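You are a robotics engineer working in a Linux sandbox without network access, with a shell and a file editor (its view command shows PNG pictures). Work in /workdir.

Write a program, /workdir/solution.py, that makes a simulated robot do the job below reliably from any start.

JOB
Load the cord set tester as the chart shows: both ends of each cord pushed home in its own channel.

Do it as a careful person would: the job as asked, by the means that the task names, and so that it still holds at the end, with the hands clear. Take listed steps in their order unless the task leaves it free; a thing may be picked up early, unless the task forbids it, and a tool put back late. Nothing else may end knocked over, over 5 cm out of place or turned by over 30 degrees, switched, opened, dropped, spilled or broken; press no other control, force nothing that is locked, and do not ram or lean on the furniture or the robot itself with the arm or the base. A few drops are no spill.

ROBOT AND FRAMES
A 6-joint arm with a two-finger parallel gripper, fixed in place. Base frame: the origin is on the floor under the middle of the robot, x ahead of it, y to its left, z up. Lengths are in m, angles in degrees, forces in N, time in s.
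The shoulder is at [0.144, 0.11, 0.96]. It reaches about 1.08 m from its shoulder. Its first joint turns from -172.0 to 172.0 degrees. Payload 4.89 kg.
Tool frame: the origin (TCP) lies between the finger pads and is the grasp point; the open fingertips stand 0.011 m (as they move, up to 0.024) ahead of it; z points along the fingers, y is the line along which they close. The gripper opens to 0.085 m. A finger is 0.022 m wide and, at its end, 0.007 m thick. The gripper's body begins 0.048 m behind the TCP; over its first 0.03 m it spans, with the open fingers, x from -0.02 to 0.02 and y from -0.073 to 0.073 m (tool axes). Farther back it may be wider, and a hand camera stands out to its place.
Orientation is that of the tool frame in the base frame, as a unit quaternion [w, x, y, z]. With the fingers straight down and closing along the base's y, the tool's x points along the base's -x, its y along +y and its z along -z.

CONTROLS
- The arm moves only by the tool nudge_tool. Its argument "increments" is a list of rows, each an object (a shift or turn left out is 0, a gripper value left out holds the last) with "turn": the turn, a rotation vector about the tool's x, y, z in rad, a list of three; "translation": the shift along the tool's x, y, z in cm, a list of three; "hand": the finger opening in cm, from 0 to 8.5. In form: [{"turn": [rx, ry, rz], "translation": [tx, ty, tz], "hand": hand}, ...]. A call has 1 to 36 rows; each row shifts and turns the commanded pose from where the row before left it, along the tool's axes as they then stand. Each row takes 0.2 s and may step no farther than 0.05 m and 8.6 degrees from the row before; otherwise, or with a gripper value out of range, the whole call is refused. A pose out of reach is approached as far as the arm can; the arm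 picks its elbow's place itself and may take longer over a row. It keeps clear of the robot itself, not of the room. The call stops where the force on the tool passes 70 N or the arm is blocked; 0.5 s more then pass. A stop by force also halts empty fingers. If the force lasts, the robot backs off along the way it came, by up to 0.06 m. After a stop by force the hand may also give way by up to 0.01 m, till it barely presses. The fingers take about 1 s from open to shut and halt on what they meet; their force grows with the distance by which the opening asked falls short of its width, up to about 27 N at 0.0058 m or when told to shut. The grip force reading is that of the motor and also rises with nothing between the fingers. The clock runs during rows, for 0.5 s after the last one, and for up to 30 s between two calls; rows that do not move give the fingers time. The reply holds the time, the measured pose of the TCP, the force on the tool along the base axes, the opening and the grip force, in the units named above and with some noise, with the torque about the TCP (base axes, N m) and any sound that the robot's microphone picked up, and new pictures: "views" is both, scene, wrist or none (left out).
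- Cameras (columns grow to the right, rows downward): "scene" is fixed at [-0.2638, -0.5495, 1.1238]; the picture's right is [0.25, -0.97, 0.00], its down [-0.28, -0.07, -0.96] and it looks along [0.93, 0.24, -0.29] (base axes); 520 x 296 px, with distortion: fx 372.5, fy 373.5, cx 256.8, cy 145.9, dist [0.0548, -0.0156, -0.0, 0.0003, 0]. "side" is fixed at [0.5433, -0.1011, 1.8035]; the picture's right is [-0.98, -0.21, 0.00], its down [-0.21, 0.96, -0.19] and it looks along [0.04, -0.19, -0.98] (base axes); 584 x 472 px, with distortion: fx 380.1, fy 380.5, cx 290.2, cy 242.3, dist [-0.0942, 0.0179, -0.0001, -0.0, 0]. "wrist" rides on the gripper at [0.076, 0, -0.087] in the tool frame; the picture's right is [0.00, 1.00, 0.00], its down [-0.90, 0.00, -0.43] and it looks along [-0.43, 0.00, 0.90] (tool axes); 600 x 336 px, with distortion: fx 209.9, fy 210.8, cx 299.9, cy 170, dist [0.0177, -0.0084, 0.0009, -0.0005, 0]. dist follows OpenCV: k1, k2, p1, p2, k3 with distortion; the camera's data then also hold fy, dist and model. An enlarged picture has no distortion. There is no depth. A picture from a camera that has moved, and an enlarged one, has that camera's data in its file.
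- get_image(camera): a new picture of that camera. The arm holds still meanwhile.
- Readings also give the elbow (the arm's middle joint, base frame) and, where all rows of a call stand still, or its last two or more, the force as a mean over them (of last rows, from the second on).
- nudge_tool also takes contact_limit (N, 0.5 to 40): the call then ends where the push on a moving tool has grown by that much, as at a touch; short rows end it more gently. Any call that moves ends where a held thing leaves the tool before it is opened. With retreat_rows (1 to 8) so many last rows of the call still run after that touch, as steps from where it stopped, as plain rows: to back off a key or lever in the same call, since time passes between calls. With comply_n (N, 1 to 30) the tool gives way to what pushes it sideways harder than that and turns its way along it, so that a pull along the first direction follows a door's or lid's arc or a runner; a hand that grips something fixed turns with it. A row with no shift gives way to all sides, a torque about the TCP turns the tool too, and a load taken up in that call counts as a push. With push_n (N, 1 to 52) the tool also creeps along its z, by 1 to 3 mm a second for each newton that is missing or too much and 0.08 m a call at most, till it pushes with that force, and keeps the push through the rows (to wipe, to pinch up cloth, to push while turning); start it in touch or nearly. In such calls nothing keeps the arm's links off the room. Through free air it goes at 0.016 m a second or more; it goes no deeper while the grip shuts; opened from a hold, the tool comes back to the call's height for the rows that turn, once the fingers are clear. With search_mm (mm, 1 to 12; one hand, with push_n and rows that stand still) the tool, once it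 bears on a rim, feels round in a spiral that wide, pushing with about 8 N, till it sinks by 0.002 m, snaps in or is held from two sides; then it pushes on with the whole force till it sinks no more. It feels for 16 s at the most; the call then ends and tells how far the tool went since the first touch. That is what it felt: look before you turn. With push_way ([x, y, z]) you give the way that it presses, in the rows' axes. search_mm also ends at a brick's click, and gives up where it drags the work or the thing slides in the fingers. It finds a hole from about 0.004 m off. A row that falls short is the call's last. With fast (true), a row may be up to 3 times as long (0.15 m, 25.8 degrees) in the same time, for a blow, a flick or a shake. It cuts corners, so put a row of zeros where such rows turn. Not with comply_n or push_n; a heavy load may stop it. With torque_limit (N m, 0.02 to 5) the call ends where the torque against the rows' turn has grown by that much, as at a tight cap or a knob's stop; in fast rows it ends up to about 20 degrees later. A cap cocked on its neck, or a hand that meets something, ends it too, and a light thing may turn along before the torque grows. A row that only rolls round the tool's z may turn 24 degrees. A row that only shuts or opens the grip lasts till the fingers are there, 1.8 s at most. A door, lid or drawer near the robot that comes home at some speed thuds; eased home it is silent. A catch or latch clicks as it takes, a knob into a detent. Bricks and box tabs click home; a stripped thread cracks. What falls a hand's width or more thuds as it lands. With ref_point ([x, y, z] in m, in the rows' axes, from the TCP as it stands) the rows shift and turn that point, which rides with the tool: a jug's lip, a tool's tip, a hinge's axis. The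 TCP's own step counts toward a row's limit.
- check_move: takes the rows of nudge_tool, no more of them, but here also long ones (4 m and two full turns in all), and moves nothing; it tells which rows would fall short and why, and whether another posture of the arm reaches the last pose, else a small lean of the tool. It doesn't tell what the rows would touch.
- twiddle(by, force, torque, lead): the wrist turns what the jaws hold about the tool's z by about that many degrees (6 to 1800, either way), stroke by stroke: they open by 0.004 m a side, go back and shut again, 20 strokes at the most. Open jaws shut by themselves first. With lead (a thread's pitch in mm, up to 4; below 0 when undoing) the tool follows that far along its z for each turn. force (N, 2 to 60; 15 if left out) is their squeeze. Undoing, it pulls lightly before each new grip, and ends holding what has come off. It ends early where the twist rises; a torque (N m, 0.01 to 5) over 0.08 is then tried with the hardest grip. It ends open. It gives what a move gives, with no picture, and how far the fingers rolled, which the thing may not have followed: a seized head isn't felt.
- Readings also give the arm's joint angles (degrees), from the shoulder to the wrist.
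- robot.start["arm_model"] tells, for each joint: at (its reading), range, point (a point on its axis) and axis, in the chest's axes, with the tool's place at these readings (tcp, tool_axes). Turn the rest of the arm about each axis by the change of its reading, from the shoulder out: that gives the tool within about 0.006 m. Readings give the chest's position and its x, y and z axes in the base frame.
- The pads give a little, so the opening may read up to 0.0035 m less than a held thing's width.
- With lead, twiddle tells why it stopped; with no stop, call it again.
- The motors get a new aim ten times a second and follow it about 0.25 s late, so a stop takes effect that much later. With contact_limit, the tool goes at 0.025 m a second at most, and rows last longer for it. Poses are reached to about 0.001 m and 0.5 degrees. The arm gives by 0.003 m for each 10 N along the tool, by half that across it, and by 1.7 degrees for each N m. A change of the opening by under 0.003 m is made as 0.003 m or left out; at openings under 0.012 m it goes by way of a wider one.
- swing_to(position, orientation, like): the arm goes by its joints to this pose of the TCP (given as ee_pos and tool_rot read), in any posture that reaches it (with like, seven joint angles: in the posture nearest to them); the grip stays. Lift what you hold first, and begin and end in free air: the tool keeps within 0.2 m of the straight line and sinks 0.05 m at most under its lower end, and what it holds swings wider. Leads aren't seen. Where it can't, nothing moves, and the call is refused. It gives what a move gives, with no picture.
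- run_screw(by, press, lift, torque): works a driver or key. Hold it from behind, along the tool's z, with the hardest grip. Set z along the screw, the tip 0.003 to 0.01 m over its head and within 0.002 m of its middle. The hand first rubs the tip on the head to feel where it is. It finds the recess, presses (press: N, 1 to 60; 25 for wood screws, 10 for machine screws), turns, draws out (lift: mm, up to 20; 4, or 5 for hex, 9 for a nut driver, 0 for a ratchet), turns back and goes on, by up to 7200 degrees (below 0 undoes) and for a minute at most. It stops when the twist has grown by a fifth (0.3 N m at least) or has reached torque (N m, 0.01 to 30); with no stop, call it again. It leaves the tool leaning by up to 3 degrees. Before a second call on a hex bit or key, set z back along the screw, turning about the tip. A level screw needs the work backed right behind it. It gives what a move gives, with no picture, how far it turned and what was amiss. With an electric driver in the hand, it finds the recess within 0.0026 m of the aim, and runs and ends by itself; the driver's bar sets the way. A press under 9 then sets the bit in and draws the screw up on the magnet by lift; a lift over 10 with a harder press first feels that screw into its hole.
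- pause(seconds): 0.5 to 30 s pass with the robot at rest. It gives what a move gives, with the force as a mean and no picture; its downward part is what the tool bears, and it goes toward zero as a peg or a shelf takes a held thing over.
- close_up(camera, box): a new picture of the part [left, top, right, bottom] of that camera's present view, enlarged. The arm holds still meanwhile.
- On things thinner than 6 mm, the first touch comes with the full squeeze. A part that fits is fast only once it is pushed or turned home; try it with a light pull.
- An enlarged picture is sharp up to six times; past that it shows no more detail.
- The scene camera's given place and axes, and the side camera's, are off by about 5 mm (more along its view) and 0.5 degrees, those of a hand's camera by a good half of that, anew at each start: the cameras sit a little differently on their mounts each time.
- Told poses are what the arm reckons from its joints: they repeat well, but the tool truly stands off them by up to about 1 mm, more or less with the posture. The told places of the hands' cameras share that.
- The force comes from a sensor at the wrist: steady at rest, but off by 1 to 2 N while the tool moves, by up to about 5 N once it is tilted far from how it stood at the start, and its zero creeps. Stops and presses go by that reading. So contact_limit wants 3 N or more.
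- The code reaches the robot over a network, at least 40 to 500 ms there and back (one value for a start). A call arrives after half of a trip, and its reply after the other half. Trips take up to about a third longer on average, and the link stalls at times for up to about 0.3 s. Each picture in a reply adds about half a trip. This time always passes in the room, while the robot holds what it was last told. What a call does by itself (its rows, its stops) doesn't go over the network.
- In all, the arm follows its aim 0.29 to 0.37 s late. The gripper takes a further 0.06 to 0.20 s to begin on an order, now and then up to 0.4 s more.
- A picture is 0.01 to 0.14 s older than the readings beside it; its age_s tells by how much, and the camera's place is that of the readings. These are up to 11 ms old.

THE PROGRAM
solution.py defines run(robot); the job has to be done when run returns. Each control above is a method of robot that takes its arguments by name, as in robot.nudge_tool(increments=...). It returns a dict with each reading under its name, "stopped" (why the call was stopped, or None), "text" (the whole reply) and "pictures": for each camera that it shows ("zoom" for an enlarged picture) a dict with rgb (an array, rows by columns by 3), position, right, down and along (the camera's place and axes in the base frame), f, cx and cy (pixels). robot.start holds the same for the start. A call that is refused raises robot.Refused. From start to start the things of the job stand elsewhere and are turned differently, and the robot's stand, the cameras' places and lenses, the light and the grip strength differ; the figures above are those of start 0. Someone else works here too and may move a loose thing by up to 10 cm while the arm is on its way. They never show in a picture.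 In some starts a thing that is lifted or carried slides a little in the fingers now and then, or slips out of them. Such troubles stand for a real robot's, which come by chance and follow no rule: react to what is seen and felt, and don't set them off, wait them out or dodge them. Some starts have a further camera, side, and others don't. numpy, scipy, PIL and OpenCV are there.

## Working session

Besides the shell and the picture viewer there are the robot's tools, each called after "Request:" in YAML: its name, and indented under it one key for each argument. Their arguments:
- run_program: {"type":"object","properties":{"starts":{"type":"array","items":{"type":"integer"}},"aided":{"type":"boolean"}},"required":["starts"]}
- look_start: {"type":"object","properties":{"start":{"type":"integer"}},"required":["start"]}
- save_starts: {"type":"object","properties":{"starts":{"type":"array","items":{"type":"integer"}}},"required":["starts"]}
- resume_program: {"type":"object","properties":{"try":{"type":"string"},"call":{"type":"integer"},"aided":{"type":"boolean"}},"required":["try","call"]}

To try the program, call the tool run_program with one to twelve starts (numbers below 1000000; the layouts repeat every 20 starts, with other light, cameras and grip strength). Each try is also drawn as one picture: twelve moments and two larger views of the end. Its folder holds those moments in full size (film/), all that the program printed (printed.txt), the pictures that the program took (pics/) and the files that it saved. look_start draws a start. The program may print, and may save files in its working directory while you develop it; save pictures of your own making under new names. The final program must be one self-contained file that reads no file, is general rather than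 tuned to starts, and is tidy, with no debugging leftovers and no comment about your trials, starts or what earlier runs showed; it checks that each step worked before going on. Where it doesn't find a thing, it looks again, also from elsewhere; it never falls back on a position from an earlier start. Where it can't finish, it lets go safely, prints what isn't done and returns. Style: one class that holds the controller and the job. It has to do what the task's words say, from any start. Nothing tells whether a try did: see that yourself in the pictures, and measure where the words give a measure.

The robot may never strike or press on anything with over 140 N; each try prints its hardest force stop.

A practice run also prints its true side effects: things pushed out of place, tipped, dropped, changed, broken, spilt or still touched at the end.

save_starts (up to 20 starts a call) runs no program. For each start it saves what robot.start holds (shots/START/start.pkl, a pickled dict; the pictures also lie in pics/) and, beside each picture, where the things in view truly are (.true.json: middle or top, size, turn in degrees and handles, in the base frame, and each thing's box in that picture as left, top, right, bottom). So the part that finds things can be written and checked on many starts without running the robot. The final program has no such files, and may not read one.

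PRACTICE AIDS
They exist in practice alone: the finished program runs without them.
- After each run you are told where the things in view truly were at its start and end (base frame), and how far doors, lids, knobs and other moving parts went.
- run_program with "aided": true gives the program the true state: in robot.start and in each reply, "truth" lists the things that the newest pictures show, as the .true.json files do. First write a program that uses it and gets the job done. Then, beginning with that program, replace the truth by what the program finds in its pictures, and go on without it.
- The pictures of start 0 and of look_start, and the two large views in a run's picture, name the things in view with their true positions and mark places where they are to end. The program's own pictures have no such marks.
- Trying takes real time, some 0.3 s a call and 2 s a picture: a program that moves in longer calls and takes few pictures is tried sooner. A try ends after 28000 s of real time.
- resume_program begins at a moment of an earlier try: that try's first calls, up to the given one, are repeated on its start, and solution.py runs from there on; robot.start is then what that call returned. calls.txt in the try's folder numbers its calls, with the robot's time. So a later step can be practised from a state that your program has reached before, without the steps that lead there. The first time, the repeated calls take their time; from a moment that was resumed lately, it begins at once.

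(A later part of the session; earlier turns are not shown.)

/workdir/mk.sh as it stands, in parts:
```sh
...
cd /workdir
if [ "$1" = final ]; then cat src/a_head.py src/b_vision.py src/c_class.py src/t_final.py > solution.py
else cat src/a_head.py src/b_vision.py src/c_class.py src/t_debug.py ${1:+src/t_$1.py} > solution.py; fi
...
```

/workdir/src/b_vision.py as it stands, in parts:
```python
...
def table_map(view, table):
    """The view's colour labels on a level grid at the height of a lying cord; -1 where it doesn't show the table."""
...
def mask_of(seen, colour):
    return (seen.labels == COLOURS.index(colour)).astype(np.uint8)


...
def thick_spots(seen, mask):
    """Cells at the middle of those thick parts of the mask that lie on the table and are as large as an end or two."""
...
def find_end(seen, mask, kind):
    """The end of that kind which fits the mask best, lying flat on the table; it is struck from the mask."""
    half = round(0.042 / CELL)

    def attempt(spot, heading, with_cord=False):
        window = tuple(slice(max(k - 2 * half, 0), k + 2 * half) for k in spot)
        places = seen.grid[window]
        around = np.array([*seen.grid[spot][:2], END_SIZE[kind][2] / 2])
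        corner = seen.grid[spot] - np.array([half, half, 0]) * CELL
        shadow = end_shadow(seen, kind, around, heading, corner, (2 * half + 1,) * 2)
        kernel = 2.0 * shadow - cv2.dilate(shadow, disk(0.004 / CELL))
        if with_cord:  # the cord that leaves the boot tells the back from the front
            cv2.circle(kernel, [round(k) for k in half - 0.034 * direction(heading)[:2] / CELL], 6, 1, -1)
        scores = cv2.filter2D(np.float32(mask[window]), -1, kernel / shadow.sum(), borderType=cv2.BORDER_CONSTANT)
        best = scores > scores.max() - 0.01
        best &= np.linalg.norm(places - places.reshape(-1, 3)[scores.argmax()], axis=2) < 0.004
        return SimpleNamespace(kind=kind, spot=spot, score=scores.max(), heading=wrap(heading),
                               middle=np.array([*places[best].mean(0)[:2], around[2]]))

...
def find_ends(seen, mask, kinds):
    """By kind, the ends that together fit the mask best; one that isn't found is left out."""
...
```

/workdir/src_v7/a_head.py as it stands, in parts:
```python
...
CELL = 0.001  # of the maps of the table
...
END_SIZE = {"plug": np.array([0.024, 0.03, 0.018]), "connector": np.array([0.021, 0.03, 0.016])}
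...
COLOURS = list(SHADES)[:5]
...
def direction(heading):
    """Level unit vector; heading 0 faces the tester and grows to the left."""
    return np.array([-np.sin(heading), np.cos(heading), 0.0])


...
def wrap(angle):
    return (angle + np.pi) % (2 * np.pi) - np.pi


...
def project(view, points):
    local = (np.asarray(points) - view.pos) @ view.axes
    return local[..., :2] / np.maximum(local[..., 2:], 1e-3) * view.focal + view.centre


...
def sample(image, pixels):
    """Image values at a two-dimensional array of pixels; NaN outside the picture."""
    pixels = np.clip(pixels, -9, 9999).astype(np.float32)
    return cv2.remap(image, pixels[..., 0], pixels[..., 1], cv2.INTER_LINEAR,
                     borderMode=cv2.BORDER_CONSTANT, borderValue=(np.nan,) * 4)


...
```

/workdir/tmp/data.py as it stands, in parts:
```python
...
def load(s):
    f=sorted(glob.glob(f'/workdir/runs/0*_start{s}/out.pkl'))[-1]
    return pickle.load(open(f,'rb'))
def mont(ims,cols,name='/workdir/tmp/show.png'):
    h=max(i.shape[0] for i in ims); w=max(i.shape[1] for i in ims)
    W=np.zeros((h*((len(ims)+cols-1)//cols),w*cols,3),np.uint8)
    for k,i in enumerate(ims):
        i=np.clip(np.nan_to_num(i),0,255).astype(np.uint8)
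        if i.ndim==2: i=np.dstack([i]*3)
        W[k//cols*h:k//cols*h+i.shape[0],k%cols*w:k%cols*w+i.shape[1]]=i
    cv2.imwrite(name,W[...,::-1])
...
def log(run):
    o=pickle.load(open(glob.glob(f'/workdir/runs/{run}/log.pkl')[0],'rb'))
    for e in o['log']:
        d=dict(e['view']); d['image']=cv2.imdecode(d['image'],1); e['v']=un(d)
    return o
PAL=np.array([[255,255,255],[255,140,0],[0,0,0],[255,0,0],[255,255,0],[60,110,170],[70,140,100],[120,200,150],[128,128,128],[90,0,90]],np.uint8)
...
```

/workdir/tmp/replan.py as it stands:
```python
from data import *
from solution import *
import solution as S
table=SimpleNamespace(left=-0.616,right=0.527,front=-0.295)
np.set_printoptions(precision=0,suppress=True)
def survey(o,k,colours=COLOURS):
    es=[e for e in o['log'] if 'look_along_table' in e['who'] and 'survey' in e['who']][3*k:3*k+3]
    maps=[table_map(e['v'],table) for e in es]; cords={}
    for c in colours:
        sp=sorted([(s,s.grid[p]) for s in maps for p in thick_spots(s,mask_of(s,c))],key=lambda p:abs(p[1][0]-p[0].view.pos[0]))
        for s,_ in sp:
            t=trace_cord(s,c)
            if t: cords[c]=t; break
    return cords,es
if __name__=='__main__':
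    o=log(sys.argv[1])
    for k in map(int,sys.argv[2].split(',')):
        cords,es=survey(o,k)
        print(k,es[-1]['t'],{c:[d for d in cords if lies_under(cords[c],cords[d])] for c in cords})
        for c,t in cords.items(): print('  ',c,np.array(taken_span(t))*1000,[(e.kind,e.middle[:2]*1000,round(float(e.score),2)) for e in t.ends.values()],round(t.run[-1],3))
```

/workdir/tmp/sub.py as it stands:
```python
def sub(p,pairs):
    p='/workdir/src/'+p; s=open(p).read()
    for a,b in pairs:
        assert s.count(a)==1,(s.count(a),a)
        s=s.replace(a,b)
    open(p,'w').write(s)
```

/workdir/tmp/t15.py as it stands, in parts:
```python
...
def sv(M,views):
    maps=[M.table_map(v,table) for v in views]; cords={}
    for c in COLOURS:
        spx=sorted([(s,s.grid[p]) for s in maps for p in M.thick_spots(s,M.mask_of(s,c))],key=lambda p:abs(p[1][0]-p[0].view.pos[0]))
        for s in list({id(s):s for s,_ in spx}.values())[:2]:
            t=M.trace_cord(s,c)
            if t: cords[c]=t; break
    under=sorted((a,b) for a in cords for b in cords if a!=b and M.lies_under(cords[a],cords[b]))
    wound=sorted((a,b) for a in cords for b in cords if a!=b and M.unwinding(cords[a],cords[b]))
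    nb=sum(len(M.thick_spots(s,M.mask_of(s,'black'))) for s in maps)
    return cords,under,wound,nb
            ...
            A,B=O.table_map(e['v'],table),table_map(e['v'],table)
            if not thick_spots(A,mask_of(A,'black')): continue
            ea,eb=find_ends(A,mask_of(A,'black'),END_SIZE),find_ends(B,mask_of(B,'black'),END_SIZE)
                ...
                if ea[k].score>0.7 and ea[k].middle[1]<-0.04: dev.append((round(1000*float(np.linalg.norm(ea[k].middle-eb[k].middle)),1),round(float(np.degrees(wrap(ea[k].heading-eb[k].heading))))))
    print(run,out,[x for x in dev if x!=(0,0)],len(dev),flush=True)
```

View /workdir/tmp/show.png

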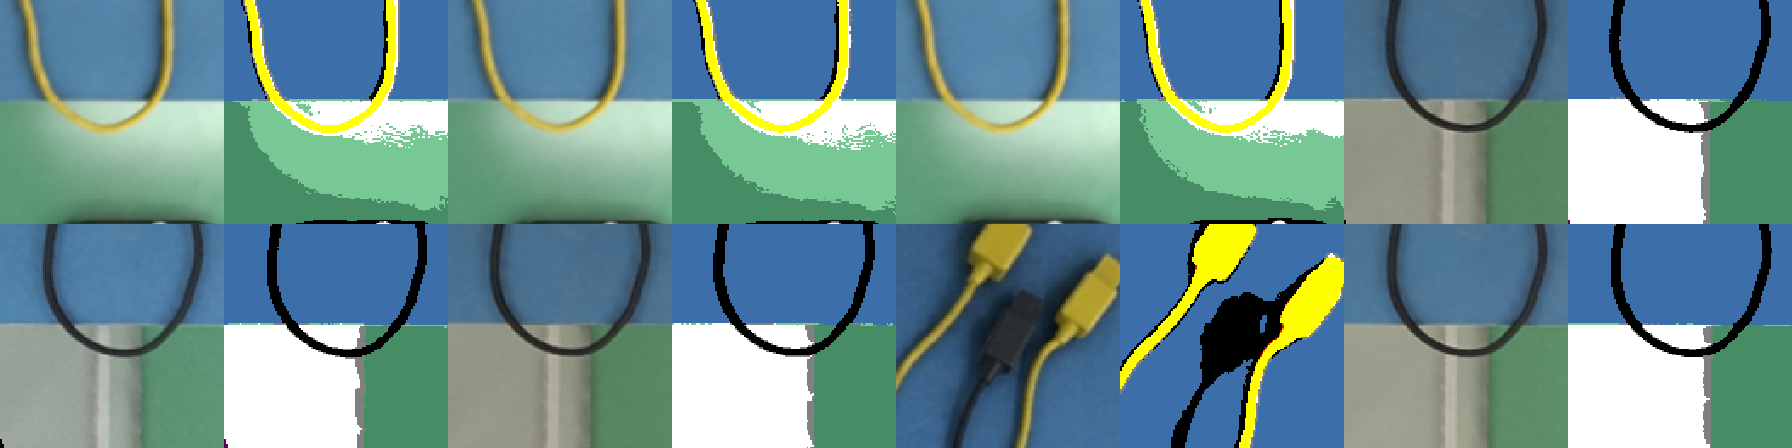

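```bash
cd /workdir; python3 - <<'EOF'
import sys; sys.path.insert(0,'tmp')
from sub import sub
sub('b_vision.py',[('''            cv2.circle(kernel, [round(k) for k in half - 0.034 * direction(heading)[:2] / CELL], 6, 1, -1)
''','''            for behind in (1, -1):
                middle = half - behind * 0.04 * direction(heading)[:2] / CELL
                cv2.circle(kernel, [round(k) for k in middle], round(0.008 / CELL), behind, -1)
'''),('''    half = round(0.042 / CELL)
''','''    half = round(0.048 / CELL)
'''),('''slice(max(k - 2 * half, 0), k + 2 * half) for k in spot)''','''slice(max(k - 7 * half // 4, 0), k + 7 * half // 4) for k in spot)''')])
EOF
grep -n "def find_end(" -A32 src/b_vision.py
```

```text
152:def find_end(seen, mask, kind):
153-    """The end of that kind which fits the mask best, lying flat on the table; it is struck from the mask."""
154-    half = round(0.048 / CELL)
155-
156-    def attempt(spot, heading, with_cord=False):
157-        window = tuple(slice(max(k - 7 * half // 4, 0), k + 7 * half // 4) for k in spot)
158-        places = seen.grid[window]
159-        around = np.array([*seen.grid[spot][:2], END_SIZE[kind][2] / 2])
160-        corner = seen.grid[spot] - np.array([half, half, 0]) * CELL
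161-        shadow = end_shadow(seen, kind, around, heading, corner, (2 * half + 1,) * 2)
162-        kernel = 2.0 * shadow - cv2.dilate(shadow, disk(0.004 / CELL))
163-        if with_cord:  # the cord that leaves the boot tells the back from the front
164-            for behind in (1, -1):
165-                middle = half - behind * 0.04 * direction(heading)[:2] / CELL
166-                cv2.circle(kernel, [round(k) for k in middle], round(0.008 / CELL), behind, -1)
167-        scores = cv2.filter2D(np.float32(mask[window]), -1, kernel / shadow.sum(), borderType=cv2.BORDER_CONSTANT)
168-        best = scores > scores.max() - 0.01
169-        best &= np.linalg.norm(places - places.reshape(-1, 3)[scores.argmax()], axis=2) < 0.004
170-        return SimpleNamespace(kind=kind, spot=spot, score=scores.max(), heading=wrap(heading),
171-                               middle=np.array([*places[best].mean(0)[:2], around[2]]))
172-
173-    fits = [attempt(spot, a, True) for spot in thick_spots(seen, mask) for a in np.radians(np.arange(-180, 180, 12))]
174-    if not fits:
175-        return None
176-    end = max(fits, key=lambda fit: fit.score)
177-    fits = [attempt(end.spot, end.heading + a) for a in np.radians(np.arange(-12, 13, 2))]
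178-    end = max(fits, key=lambda fit: fit.score)
179-    if end.score < 0.5:
180-        return None
181-    mask[cv2.dilate(end_shadow(seen, kind, end.middle, end.heading, seen.grid[0, 0], mask.shape), disk(1)) > 0] = 0
182-    return end
183-
184-
```

```bash
cd /workdir; python3 - <<'EOF'
import sys; sys.path.insert(0,'tmp')
from sub import sub
sub('b_vision.py',[('''slice(max(k - 7 * half // 4, 0), k + 7 * half // 4) for k in spot)''','''slice(max(k - 2 * half, 0), k + 2 * half) for k in spot)''')])
EOF
./mk.sh final; cd tmp; cat > t20.py <<'EOF'
from replan import *
rows=[]
for run in sys.argv[1:]:
    o=log(run)
    for e in [e for e in o['log'] if 'find_in_lane' in e['who']][::3]:
        seen=table_map(e['v'],table); y=seen.grid[:,0,1]; x=seen.grid[0,:,0]
        band=seen.labels[(y>-0.016)&(y<-0.001)][:,abs(x-e['v'].pos[0])<0.06]
        rows.append(((band==2).mean(),(band==0).mean(),run,e,seen))
rows.sort(key=lambda r:-r[0]); print([(round(float(r[0]),2),r[2]) for r in rows[:12]]); print(sorted([round(float(r[1]),2) for r in rows])[-5:])
ims=[]
for r in rows[:4]:
    seen=r[4]; ims+=[np.nan_to_num(sample(seen.view.image,project(seen.view,seen.grid))).astype(np.uint8)[::-1],PAL[seen.labels][::-1]]
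mont(ims,4)
EOF
python3 t20.py $(ls ../runs | grep -E '^03[23]_|^029_|^028_' )
```

```text
[(0.09, '028_start211'), (0.08, '033_start501'), (0.07, '029_start301'), (0.07, '029_start319'), (0.07, '032_start439'), (0.03, '033_start501'), (0.03, '033_start519'), (0.03, '029_start303'), (0.03, '033_start504'), (0.03, '029_start311'), (0.03, '029_start301'), (0.03, '029_start304')]
[0.09, 0.09, 0.09, 0.1, 0.1]
```

View /workdir/tmp/show.png

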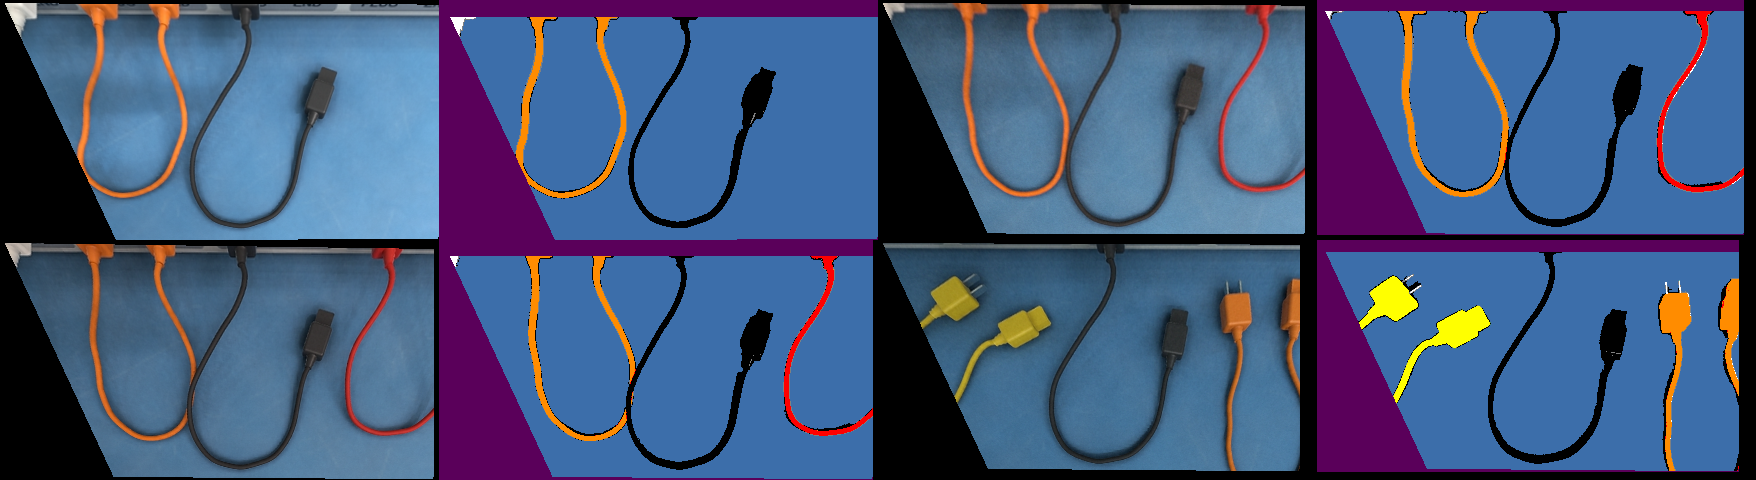

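```bash
cd /workdir/tmp; python3 - <<'EOF'
s=open('t15.py').read()
a=s.index("            if not thick_spots(A"); b=s.index("    print(run,out")
s=s[:a]+'''            for c in COLOURS:
                if not any(abs(A.grid[p][0]-e['v'].pos[0])<0.07 and A.grid[p][1]<-0.04 for p in thick_spots(A,mask_of(A,c))): continue
                ea,eb=O.find_ends(A,mask_of(A,c),END_SIZE),find_ends(B,mask_of(B,c),END_SIZE)
                if set(ea)!=set(eb): dev.append((c,round(e['t']),list(ea),list(eb))); continue
                for k in ea:
                    d,h=1000*float(np.linalg.norm(ea[k].middle-eb[k].middle)),float(np.degrees(wrap(ea[k].heading-eb[k].heading)))
                    if ea[k].score>0.7 and ea[k].middle[1]<-0.04: dev.append((c,round(e['t']),round(d,1),round(np.degrees(ea[k].heading)),round(np.degrees(eb[k].heading))) if d>1.5 or abs(h)>5 else (0,0))
'''+s[b:]
open('t15.py','w').write(s)
EOF
R=$(ls ../runs | grep -E '^03[23]_|^029_|^028_' ); A=$(echo "$R" | awk 'NR%2'); B=$(echo "$R" | awk 'NR%2==0')
OMP_NUM_THREADS=1 python3 t15.py $A > a.txt 2>&1 & OMP_NUM_THREADS=1 python3 t15.py $B > b.txt 2>&1; wait; cat a.txt b.txt | sort | tr -d "'"
```

```text
Still running in the background as job /tmp/bash_jobs.1000/edb1bd957f74 (pid 10348).
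```

```bash
cat /tmp/bash_jobs.1000/edb1bd957f74/stdout | cut -c1-260
```

```text
028_start211 [] [(orange, 523, 2.1, 10, 10)] 15
029_start300 [] [(yellow, 271, 3.0, -4, -4)] 15
029_start301 [] [] 15
029_start303 [] [] 15
029_start304 [] [] 15
029_start305 [] [] 18
029_start306 [] [] 15
029_start307 [] [(red, 177, 2.1, 2, 0)] 14
029_start308 [] [] 15
029_start310 [] [] 15
029_start311 [] [(yellow, 177, 3.0, -4, -2), (black, 605, 2.2, 0, 0)] 14
029_start314 [] [] 20
029_start319 [] [] 17
032_start429 [] [] 20
032_start431 [] [(black, 516, 2.4, 0, 0)] 17
032_start432 [] [(red, 211, 2.1, 0, 0)] 15
032_start433 [] [] 15
032_start439 [] [(black, 190, 6.0, 154, -28)] 19
033_start501 [] [] 15
033_start503 [] [] 15
033_start504 [] [(black, 123, 3.2, 0, 0), (red, 256, 2.5, 0, 0), (orange, 434, 3.0, -4, -2)] 15
033_start506 [] [] 15
033_start507 [] [] 15
033_start508 [] [] 17
033_start509 [] [(red, 541, 2.8, 0, 0)] 15
033_start510 [] [] 15
033_start511 [] [(black, 540, 2.9, 2, 0)] 17
033_start512 [] [] 15
033_start514 [] [] 15
033_start519 [] [(yellow, 461, 3.0, -6, -4)] 15
```

Request:
save_starts:
  starts: [700,701,702,703,704,705,706,707,708,709,710,711,712,713,714,715,716,717,718,719]

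```text
shots/700: start.pkl, pics/000_scene.true.json, pics/000_wrist.true.json, pics/000_side.true.json
shots/701: start.pkl, pics/000_scene.true.json, pics/000_wrist.true.json, pics/000_side.true.json
shots/702: start.pkl, pics/000_scene.true.json, pics/000_wrist.true.json, pics/000_side.true.json
shots/703: start.pkl, pics/000_scene.true.json, pics/000_wrist.true.json, pics/000_side.true.json
shots/704: start.pkl, pics/000_scene.true.json, pics/000_wrist.true.json, pics/000_side.true.json
shots/705: start.pkl, pics/000_scene.true.json, pics/000_wrist.true.json, pics/000_side.true.json
shots/706: start.pkl, pics/000_scene.true.json, pics/000_wrist.true.json, pics/000_side.true.json
shots/707: start.pkl, pics/000_scene.true.json, pics/000_wrist.true.json, pics/000_side.true.json
shots/708: start.pkl, pics/000_scene.true.json, pics/000_wrist.true.json, pics/000_side.true.json
shots/709: start.pkl, pics/000_scene.true.json, pics/000_wrist.true.json, pics/000_side.true.json
shots/710: start.pkl, pics/000_scene.true.json, pics/000_wrist.true.json, pics/000_side.true.json
shots/711: start.pkl, pics/000_scene.true.json, pics/000_wrist.true.json, pics/000_side.true.json
shots/712: start.pkl, pics/000_scene.true.json, pics/000_wrist.true.json, pics/000_side.true.json
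shots/713: start.pkl, pics/000_scene.true.json, pics/000_wrist.true.json, pics/000_side.true.json
shots/714: start.pkl, pics/000_scene.true.json, pics/000_wrist.true.json, pics/000_side.true.json
shots/715: start.pkl, pics/000_scene.true.json, pics/000_wrist.true.json, pics/000_side.true.json
shots/716: start.pkl, pics/000_scene.true.json, pics/000_wrist.true.json, pics/000_side.true.json
shots/717: start.pkl, pics/000_scene.true.json, pics/000_wrist.true.json, pics/000_side.true.json
shots/718: start.pkl, pics/000_scene.true.json, pics/000_wrist.true.json, pics/000_side.true.json
shots/719: start.pkl, pics/000_scene.true.json, pics/000_wrist.true.json, pics/000_side.true.json
```

Request:
save_starts:
  starts: [720,721,722,723,724,725,726,727,728,729,730,731,732,733,734,735,736,737,738,739]

```text
shots/720: start.pkl, pics/000_scene.true.json, pics/000_wrist.true.json, pics/000_side.true.json
shots/721: start.pkl, pics/000_scene.true.json, pics/000_wrist.true.json, pics/000_side.true.json
shots/722: start.pkl, pics/000_scene.true.json, pics/000_wrist.true.json, pics/000_side.true.json
shots/723: start.pkl, pics/000_scene.true.json, pics/000_wrist.true.json, pics/000_side.true.json
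shots/724: start.pkl, pics/000_scene.true.json, pics/000_wrist.true.json, pics/000_side.true.json
shots/725: start.pkl, pics/000_scene.true.json, pics/000_wrist.true.json, pics/000_side.true.json
shots/726: start.pkl, pics/000_scene.true.json, pics/000_wrist.true.json, pics/000_side.true.json
shots/727: start.pkl, pics/000_scene.true.json, pics/000_wrist.true.json, pics/000_side.true.json
shots/728: start.pkl, pics/000_scene.true.json, pics/000_wrist.true.json, pics/000_side.true.json
shots/729: start.pkl, pics/000_scene.true.json, pics/000_wrist.true.json, pics/000_side.true.json
shots/730: start.pkl, pics/000_scene.true.json, pics/000_wrist.true.json, pics/000_side.true.json
shots/731: start.pkl, pics/000_scene.true.json, pics/000_wrist.true.json, pics/000_side.true.json
shots/732: start.pkl, pics/000_scene.true.json, pics/000_wrist.true.json, pics/000_side.true.json
shots/733: start.pkl, pics/000_scene.true.json, pics/000_wrist.true.json, pics/000_side.true.json
shots/734: start.pkl, pics/000_scene.true.json, pics/000_wrist.true.json, pics/000_side.true.json
shots/735: start.pkl, pics/000_scene.true.json, pics/000_wrist.true.json, pics/000_side.true.json
shots/736: start.pkl, pics/000_scene.true.json, pics/000_wrist.true.json, pics/000_side.true.json
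shots/737: start.pkl, pics/000_scene.true.json, pics/000_wrist.true.json, pics/000_side.true.json
shots/738: start.pkl, pics/000_scene.true.json, pics/000_wrist.true.json, pics/000_side.true.json
shots/739: start.pkl, pics/000_scene.true.json, pics/000_wrist.true.json, pics/000_side.true.json
```

Request:
save_starts:
  starts: [740,741,742,743,744,745,746,747,748,749,750,751,752,753,754,755,756,757,758,611]

```text
shots/740: start.pkl, pics/000_scene.true.json, pics/000_wrist.true.json, pics/000_side.true.json
shots/741: start.pkl, pics/000_scene.true.json, pics/000_wrist.true.json, pics/000_side.true.json
shots/742: start.pkl, pics/000_scene.true.json, pics/000_wrist.true.json, pics/000_side.true.json
shots/743: start.pkl, pics/000_scene.true.json, pics/000_wrist.true.json, pics/000_side.true.json
shots/744: start.pkl, pics/000_scene.true.json, pics/000_wrist.true.json, pics/000_side.true.json
shots/745: start.pkl, pics/000_scene.true.json, pics/000_wrist.true.json, pics/000_side.true.json
shots/746: start.pkl, pics/000_scene.true.json, pics/000_wrist.true.json, pics/000_side.true.json
shots/747: start.pkl, pics/000_scene.true.json, pics/000_wrist.true.json, pics/000_side.true.json
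shots/748: start.pkl, pics/000_scene.true.json, pics/000_wrist.true.json, pics/000_side.true.json
shots/749: start.pkl, pics/000_scene.true.json, pics/000_wrist.true.json, pics/000_side.true.json
shots/750: start.pkl, pics/000_scene.true.json, pics/000_wrist.true.json, pics/000_side.true.json
shots/751: start.pkl, pics/000_scene.true.json, pics/000_wrist.true.json, pics/000_side.true.json
shots/752: start.pkl, pics/000_scene.true.json, pics/000_wrist.true.json, pics/000_side.true.json
shots/753: start.pkl, pics/000_scene.true.json, pics/000_wrist.true.json, pics/000_side.true.json
shots/754: start.pkl, pics/000_scene.true.json, pics/000_wrist.true.json, pics/000_side.true.json
shots/755: start.pkl, pics/000_scene.true.json, pics/000_wrist.true.json, pics/000_side.true.json
shots/756: start.pkl, pics/000_scene.true.json, pics/000_wrist.true.json, pics/000_side.true.json
shots/757: start.pkl, pics/000_scene.true.json, pics/000_wrist.true.json, pics/000_side.true.json
shots/758: start.pkl, pics/000_scene.true.json, pics/000_wrist.true.json, pics/000_side.true.json
shots/611: start.pkl, pics/000_scene.true.json, pics/000_wrist.true.json, pics/000_side.true.json
```

```bash
cd /workdir/tmp; cat > t21.py <<'EOF'
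from data import *
rows=[]
for s in [611,*range(700,759)]:
    st=pickle.load(open(f'/workdir/shots/{s}/start.pkl','rb')); im=st['pictures']['wrist']['rgb'].astype(np.float32); g=im.mean(2)
    def gr(x): return np.hypot(cv2.Sobel(x,cv2.CV_32F,1,0),cv2.Sobel(x,cv2.CV_32F,0,1))
    a,b=gr(g),gr(cv2.GaussianBlur(g,(0,0),1.5)); m=(b>np.percentile(b,98))&(a>=cv2.dilate(a,np.ones((3,3)))*0.9)
    r=np.median(a[m]/b[m]); noise=np.median(np.abs(g-cv2.medianBlur(g,3))[b<8].clip(0,9).mean())
    rows.append((s,round(float(r),2),int(np.median(g)),round(float(noise),2),round(float(im[...,0].mean()/im[...,2].mean()),2),round(float((im.max(2)>253).mean()),3),int(st['pictures']['wrist']['f'])))
for name,k in (('sharp',1),('bright',2),('noise',3),('cast',4),('sat',5),('f',6)):
    r=sorted(rows,key=lambda x:x[k]); print(name,[(x[0],x[k]) for x in r[:7]],'...',[(x[0],x[k]) for x in r[-4:]])
print(rows[0])
EOF
python3 t21.py
```

```text
sharp [(611, 1.54), (703, 1.54), (725, 1.57), (749, 1.58), (731, 1.59), (753, 1.64), (709, 1.67)] ... [(713, 2.24), (756, 2.24), (714, 2.26), (739, 2.28)]
bright [(751, 83), (754, 88), (753, 89), (719, 91), (731, 91), (714, 94), (724, 94)] ... [(702, 133), (748, 133), (718, 135), (737, 135)]
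noise [(718, 0.33), (758, 0.33), (701, 0.34), (752, 0.34), (708, 0.37), (726, 0.38), (735, 0.38)] ... [(709, 1.29), (715, 1.3), (741, 1.31), (753, 1.34)]
cast [(724, 0.74), (727, 0.74), (752, 0.74), (700, 0.75), (611, 0.77), (736, 0.78), (737, 0.78)] ... [(758, 0.93), (720, 0.95), (704, 0.96), (730, 0.97)]
sat [(611, 0.0), (700, 0.0), (701, 0.0), (703, 0.0), (704, 0.0), (705, 0.0), (706, 0.0)] ... [(755, 0.001), (756, 0.001), (757, 0.001), (739, 0.019)]
f [(611, 209), (700, 209), (701, 209), (702, 209), (703, 209), (704, 209), (705, 209)] ... [(755, 209), (756, 209), (757, 209), (758, 209)]
(611, 1.54, 105, 0.42, 0.77, 0.0, 209)
```

```bash
cd /workdir; ./mk.sh; cat src/t_debug.py | head -70
```

```text
import pickle as _pk, sys as _sys, time as _time, traceback as _tb
_LOG=[]; _OUT=[]
def _p(*a):
    _OUT.append(' '.join(str(x) for x in a))
def _instrument(j):
    np.set_printoptions(suppress=True,precision=1,linewidth=200)
    vo=j.view_of
    def view_of(picture,camera):
        v=vo(picture,camera); f=_sys._getframe(2); names=[]
        while f and len(names)<4: names.append(f.f_code.co_name); f=f.f_back
        d=dict(vars(v)); d['image']=cv2.imencode('.png',d['image'].astype(np.uint8))[1]
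        _LOG.append(dict(view=d,who=names,t=j.reply['t'],pose=j.tool_pose(),grip=None if j.grip is None else j.grip.copy(),ctx=dict(_CTX),opening=j.reply['opening']))
        return v
    j.view_of=view_of
    _CTX={}
    nt=j.robot.nudge_tool
    class Rb:
        def __getattr__(s,k): return getattr(rob,k)
        def nudge_tool(s,**k):
            r=nt(**k)
            if r['stopped'] or r.get('heard') or k.get('contact_limit',0)>10:
                _p('     t%.0f'%r['t'],'stop:',str(r['stopped'])[8:60],'heard:',r.get('heard'),'F',rotation(-j.turn*UP)@r['force'],'open',r['opening'],'y %.1f'%(j.held_end()[1]*1000 if 0 else ((lambda w,x,y,z:(rotation(-j.turn*UP)@(r['ee_pos']-j.origin+Rotation.from_quat([x,y,z,w]).as_matrix()@j.grip))[1]*1000+15)(*r['tool_rot']) if j.grip is not None else 0)))
            return r
    rob=j.robot; j.robot=Rb()
    def fmt(x):
        if isinstance(x,SimpleNamespace):
            if hasattr(x,'colour'): return x.colour
            if hasattr(x,'middle'): return '%s %s %.0f° s%.2f'%(x.kind,x.middle*1000,np.degrees(x.heading),x.score)
        if isinstance(x,dict): return list(x)
        if isinstance(x,(list,tuple)): return [fmt(y) for y in x]
        if isinstance(x,np.ndarray): return x*1000
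        if isinstance(x,float): return round(float(x),4)
        return x
    def spy(name):
        m=getattr(j,name)
        def w(*a,**k):
            if a and isinstance(a[0],str) and a[0] in COLOURS: _CTX['colour']=a[0]; _CTX['kind']=a[1] if len(a)>1 else None
            r=m(*a,**k); _p('t%.0f'%j.reply['t'],name,fmt(a[:2]) if name not in('next_move','survey','take_loop','shortfall') else '','->',fmt(r),'open %.1f'%(j.reply['opening']*1000) if name.startswith('take') else 'pitch %.1f grip %s'%(np.degrees(END_LEAN-j.level_lean),j.grip*1000) if name=='gauge_grip' else ''); return r
        setattr(j,name,w)
    for fn in ('end_shift','socket_shift'):
        def mk(fn,f=globals()[fn]):
            def w(*a):
                r=f(*a); _p('      ',fn,_sys._getframe(1).f_code.co_name,None if r is None else r[:2]*1000); return r
            return w
        globals()[fn]=mk(fn)
    for n in _SPY:
        if hasattr(j,n): spy(n)
_SPY='calibrate consult_chart survey next_move take_loop carry find_in_lane take_end push_home put_back unplug inspect stretch_out gauge_grip unwind'.split()
def _hook(j): pass
def _guard(j):
    w=j.work
    def work():
        try: return w()
        except Exception: _p(_tb.format_exc()); raise
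    j.work=work
def run(robot):
    j=CordLoader(robot); _instrument(j); _hook(j); _guard(j)
    try: j.load()
    except Exception: _p(_tb.format_exc()); print(_tb.format_exc()[-600:])
    _p('seated',j.seated,'table',j.table,'err',j.camera_error*1000,'origin',j.origin.round(4).tolist())
    open('log.txt','w').write('\n'.join(_OUT)+'\n')
    _pk.dump(dict(log=_LOG,origin=j.origin,turn=j.turn,err=j.camera_error),open('log.pkl','wb'))
```

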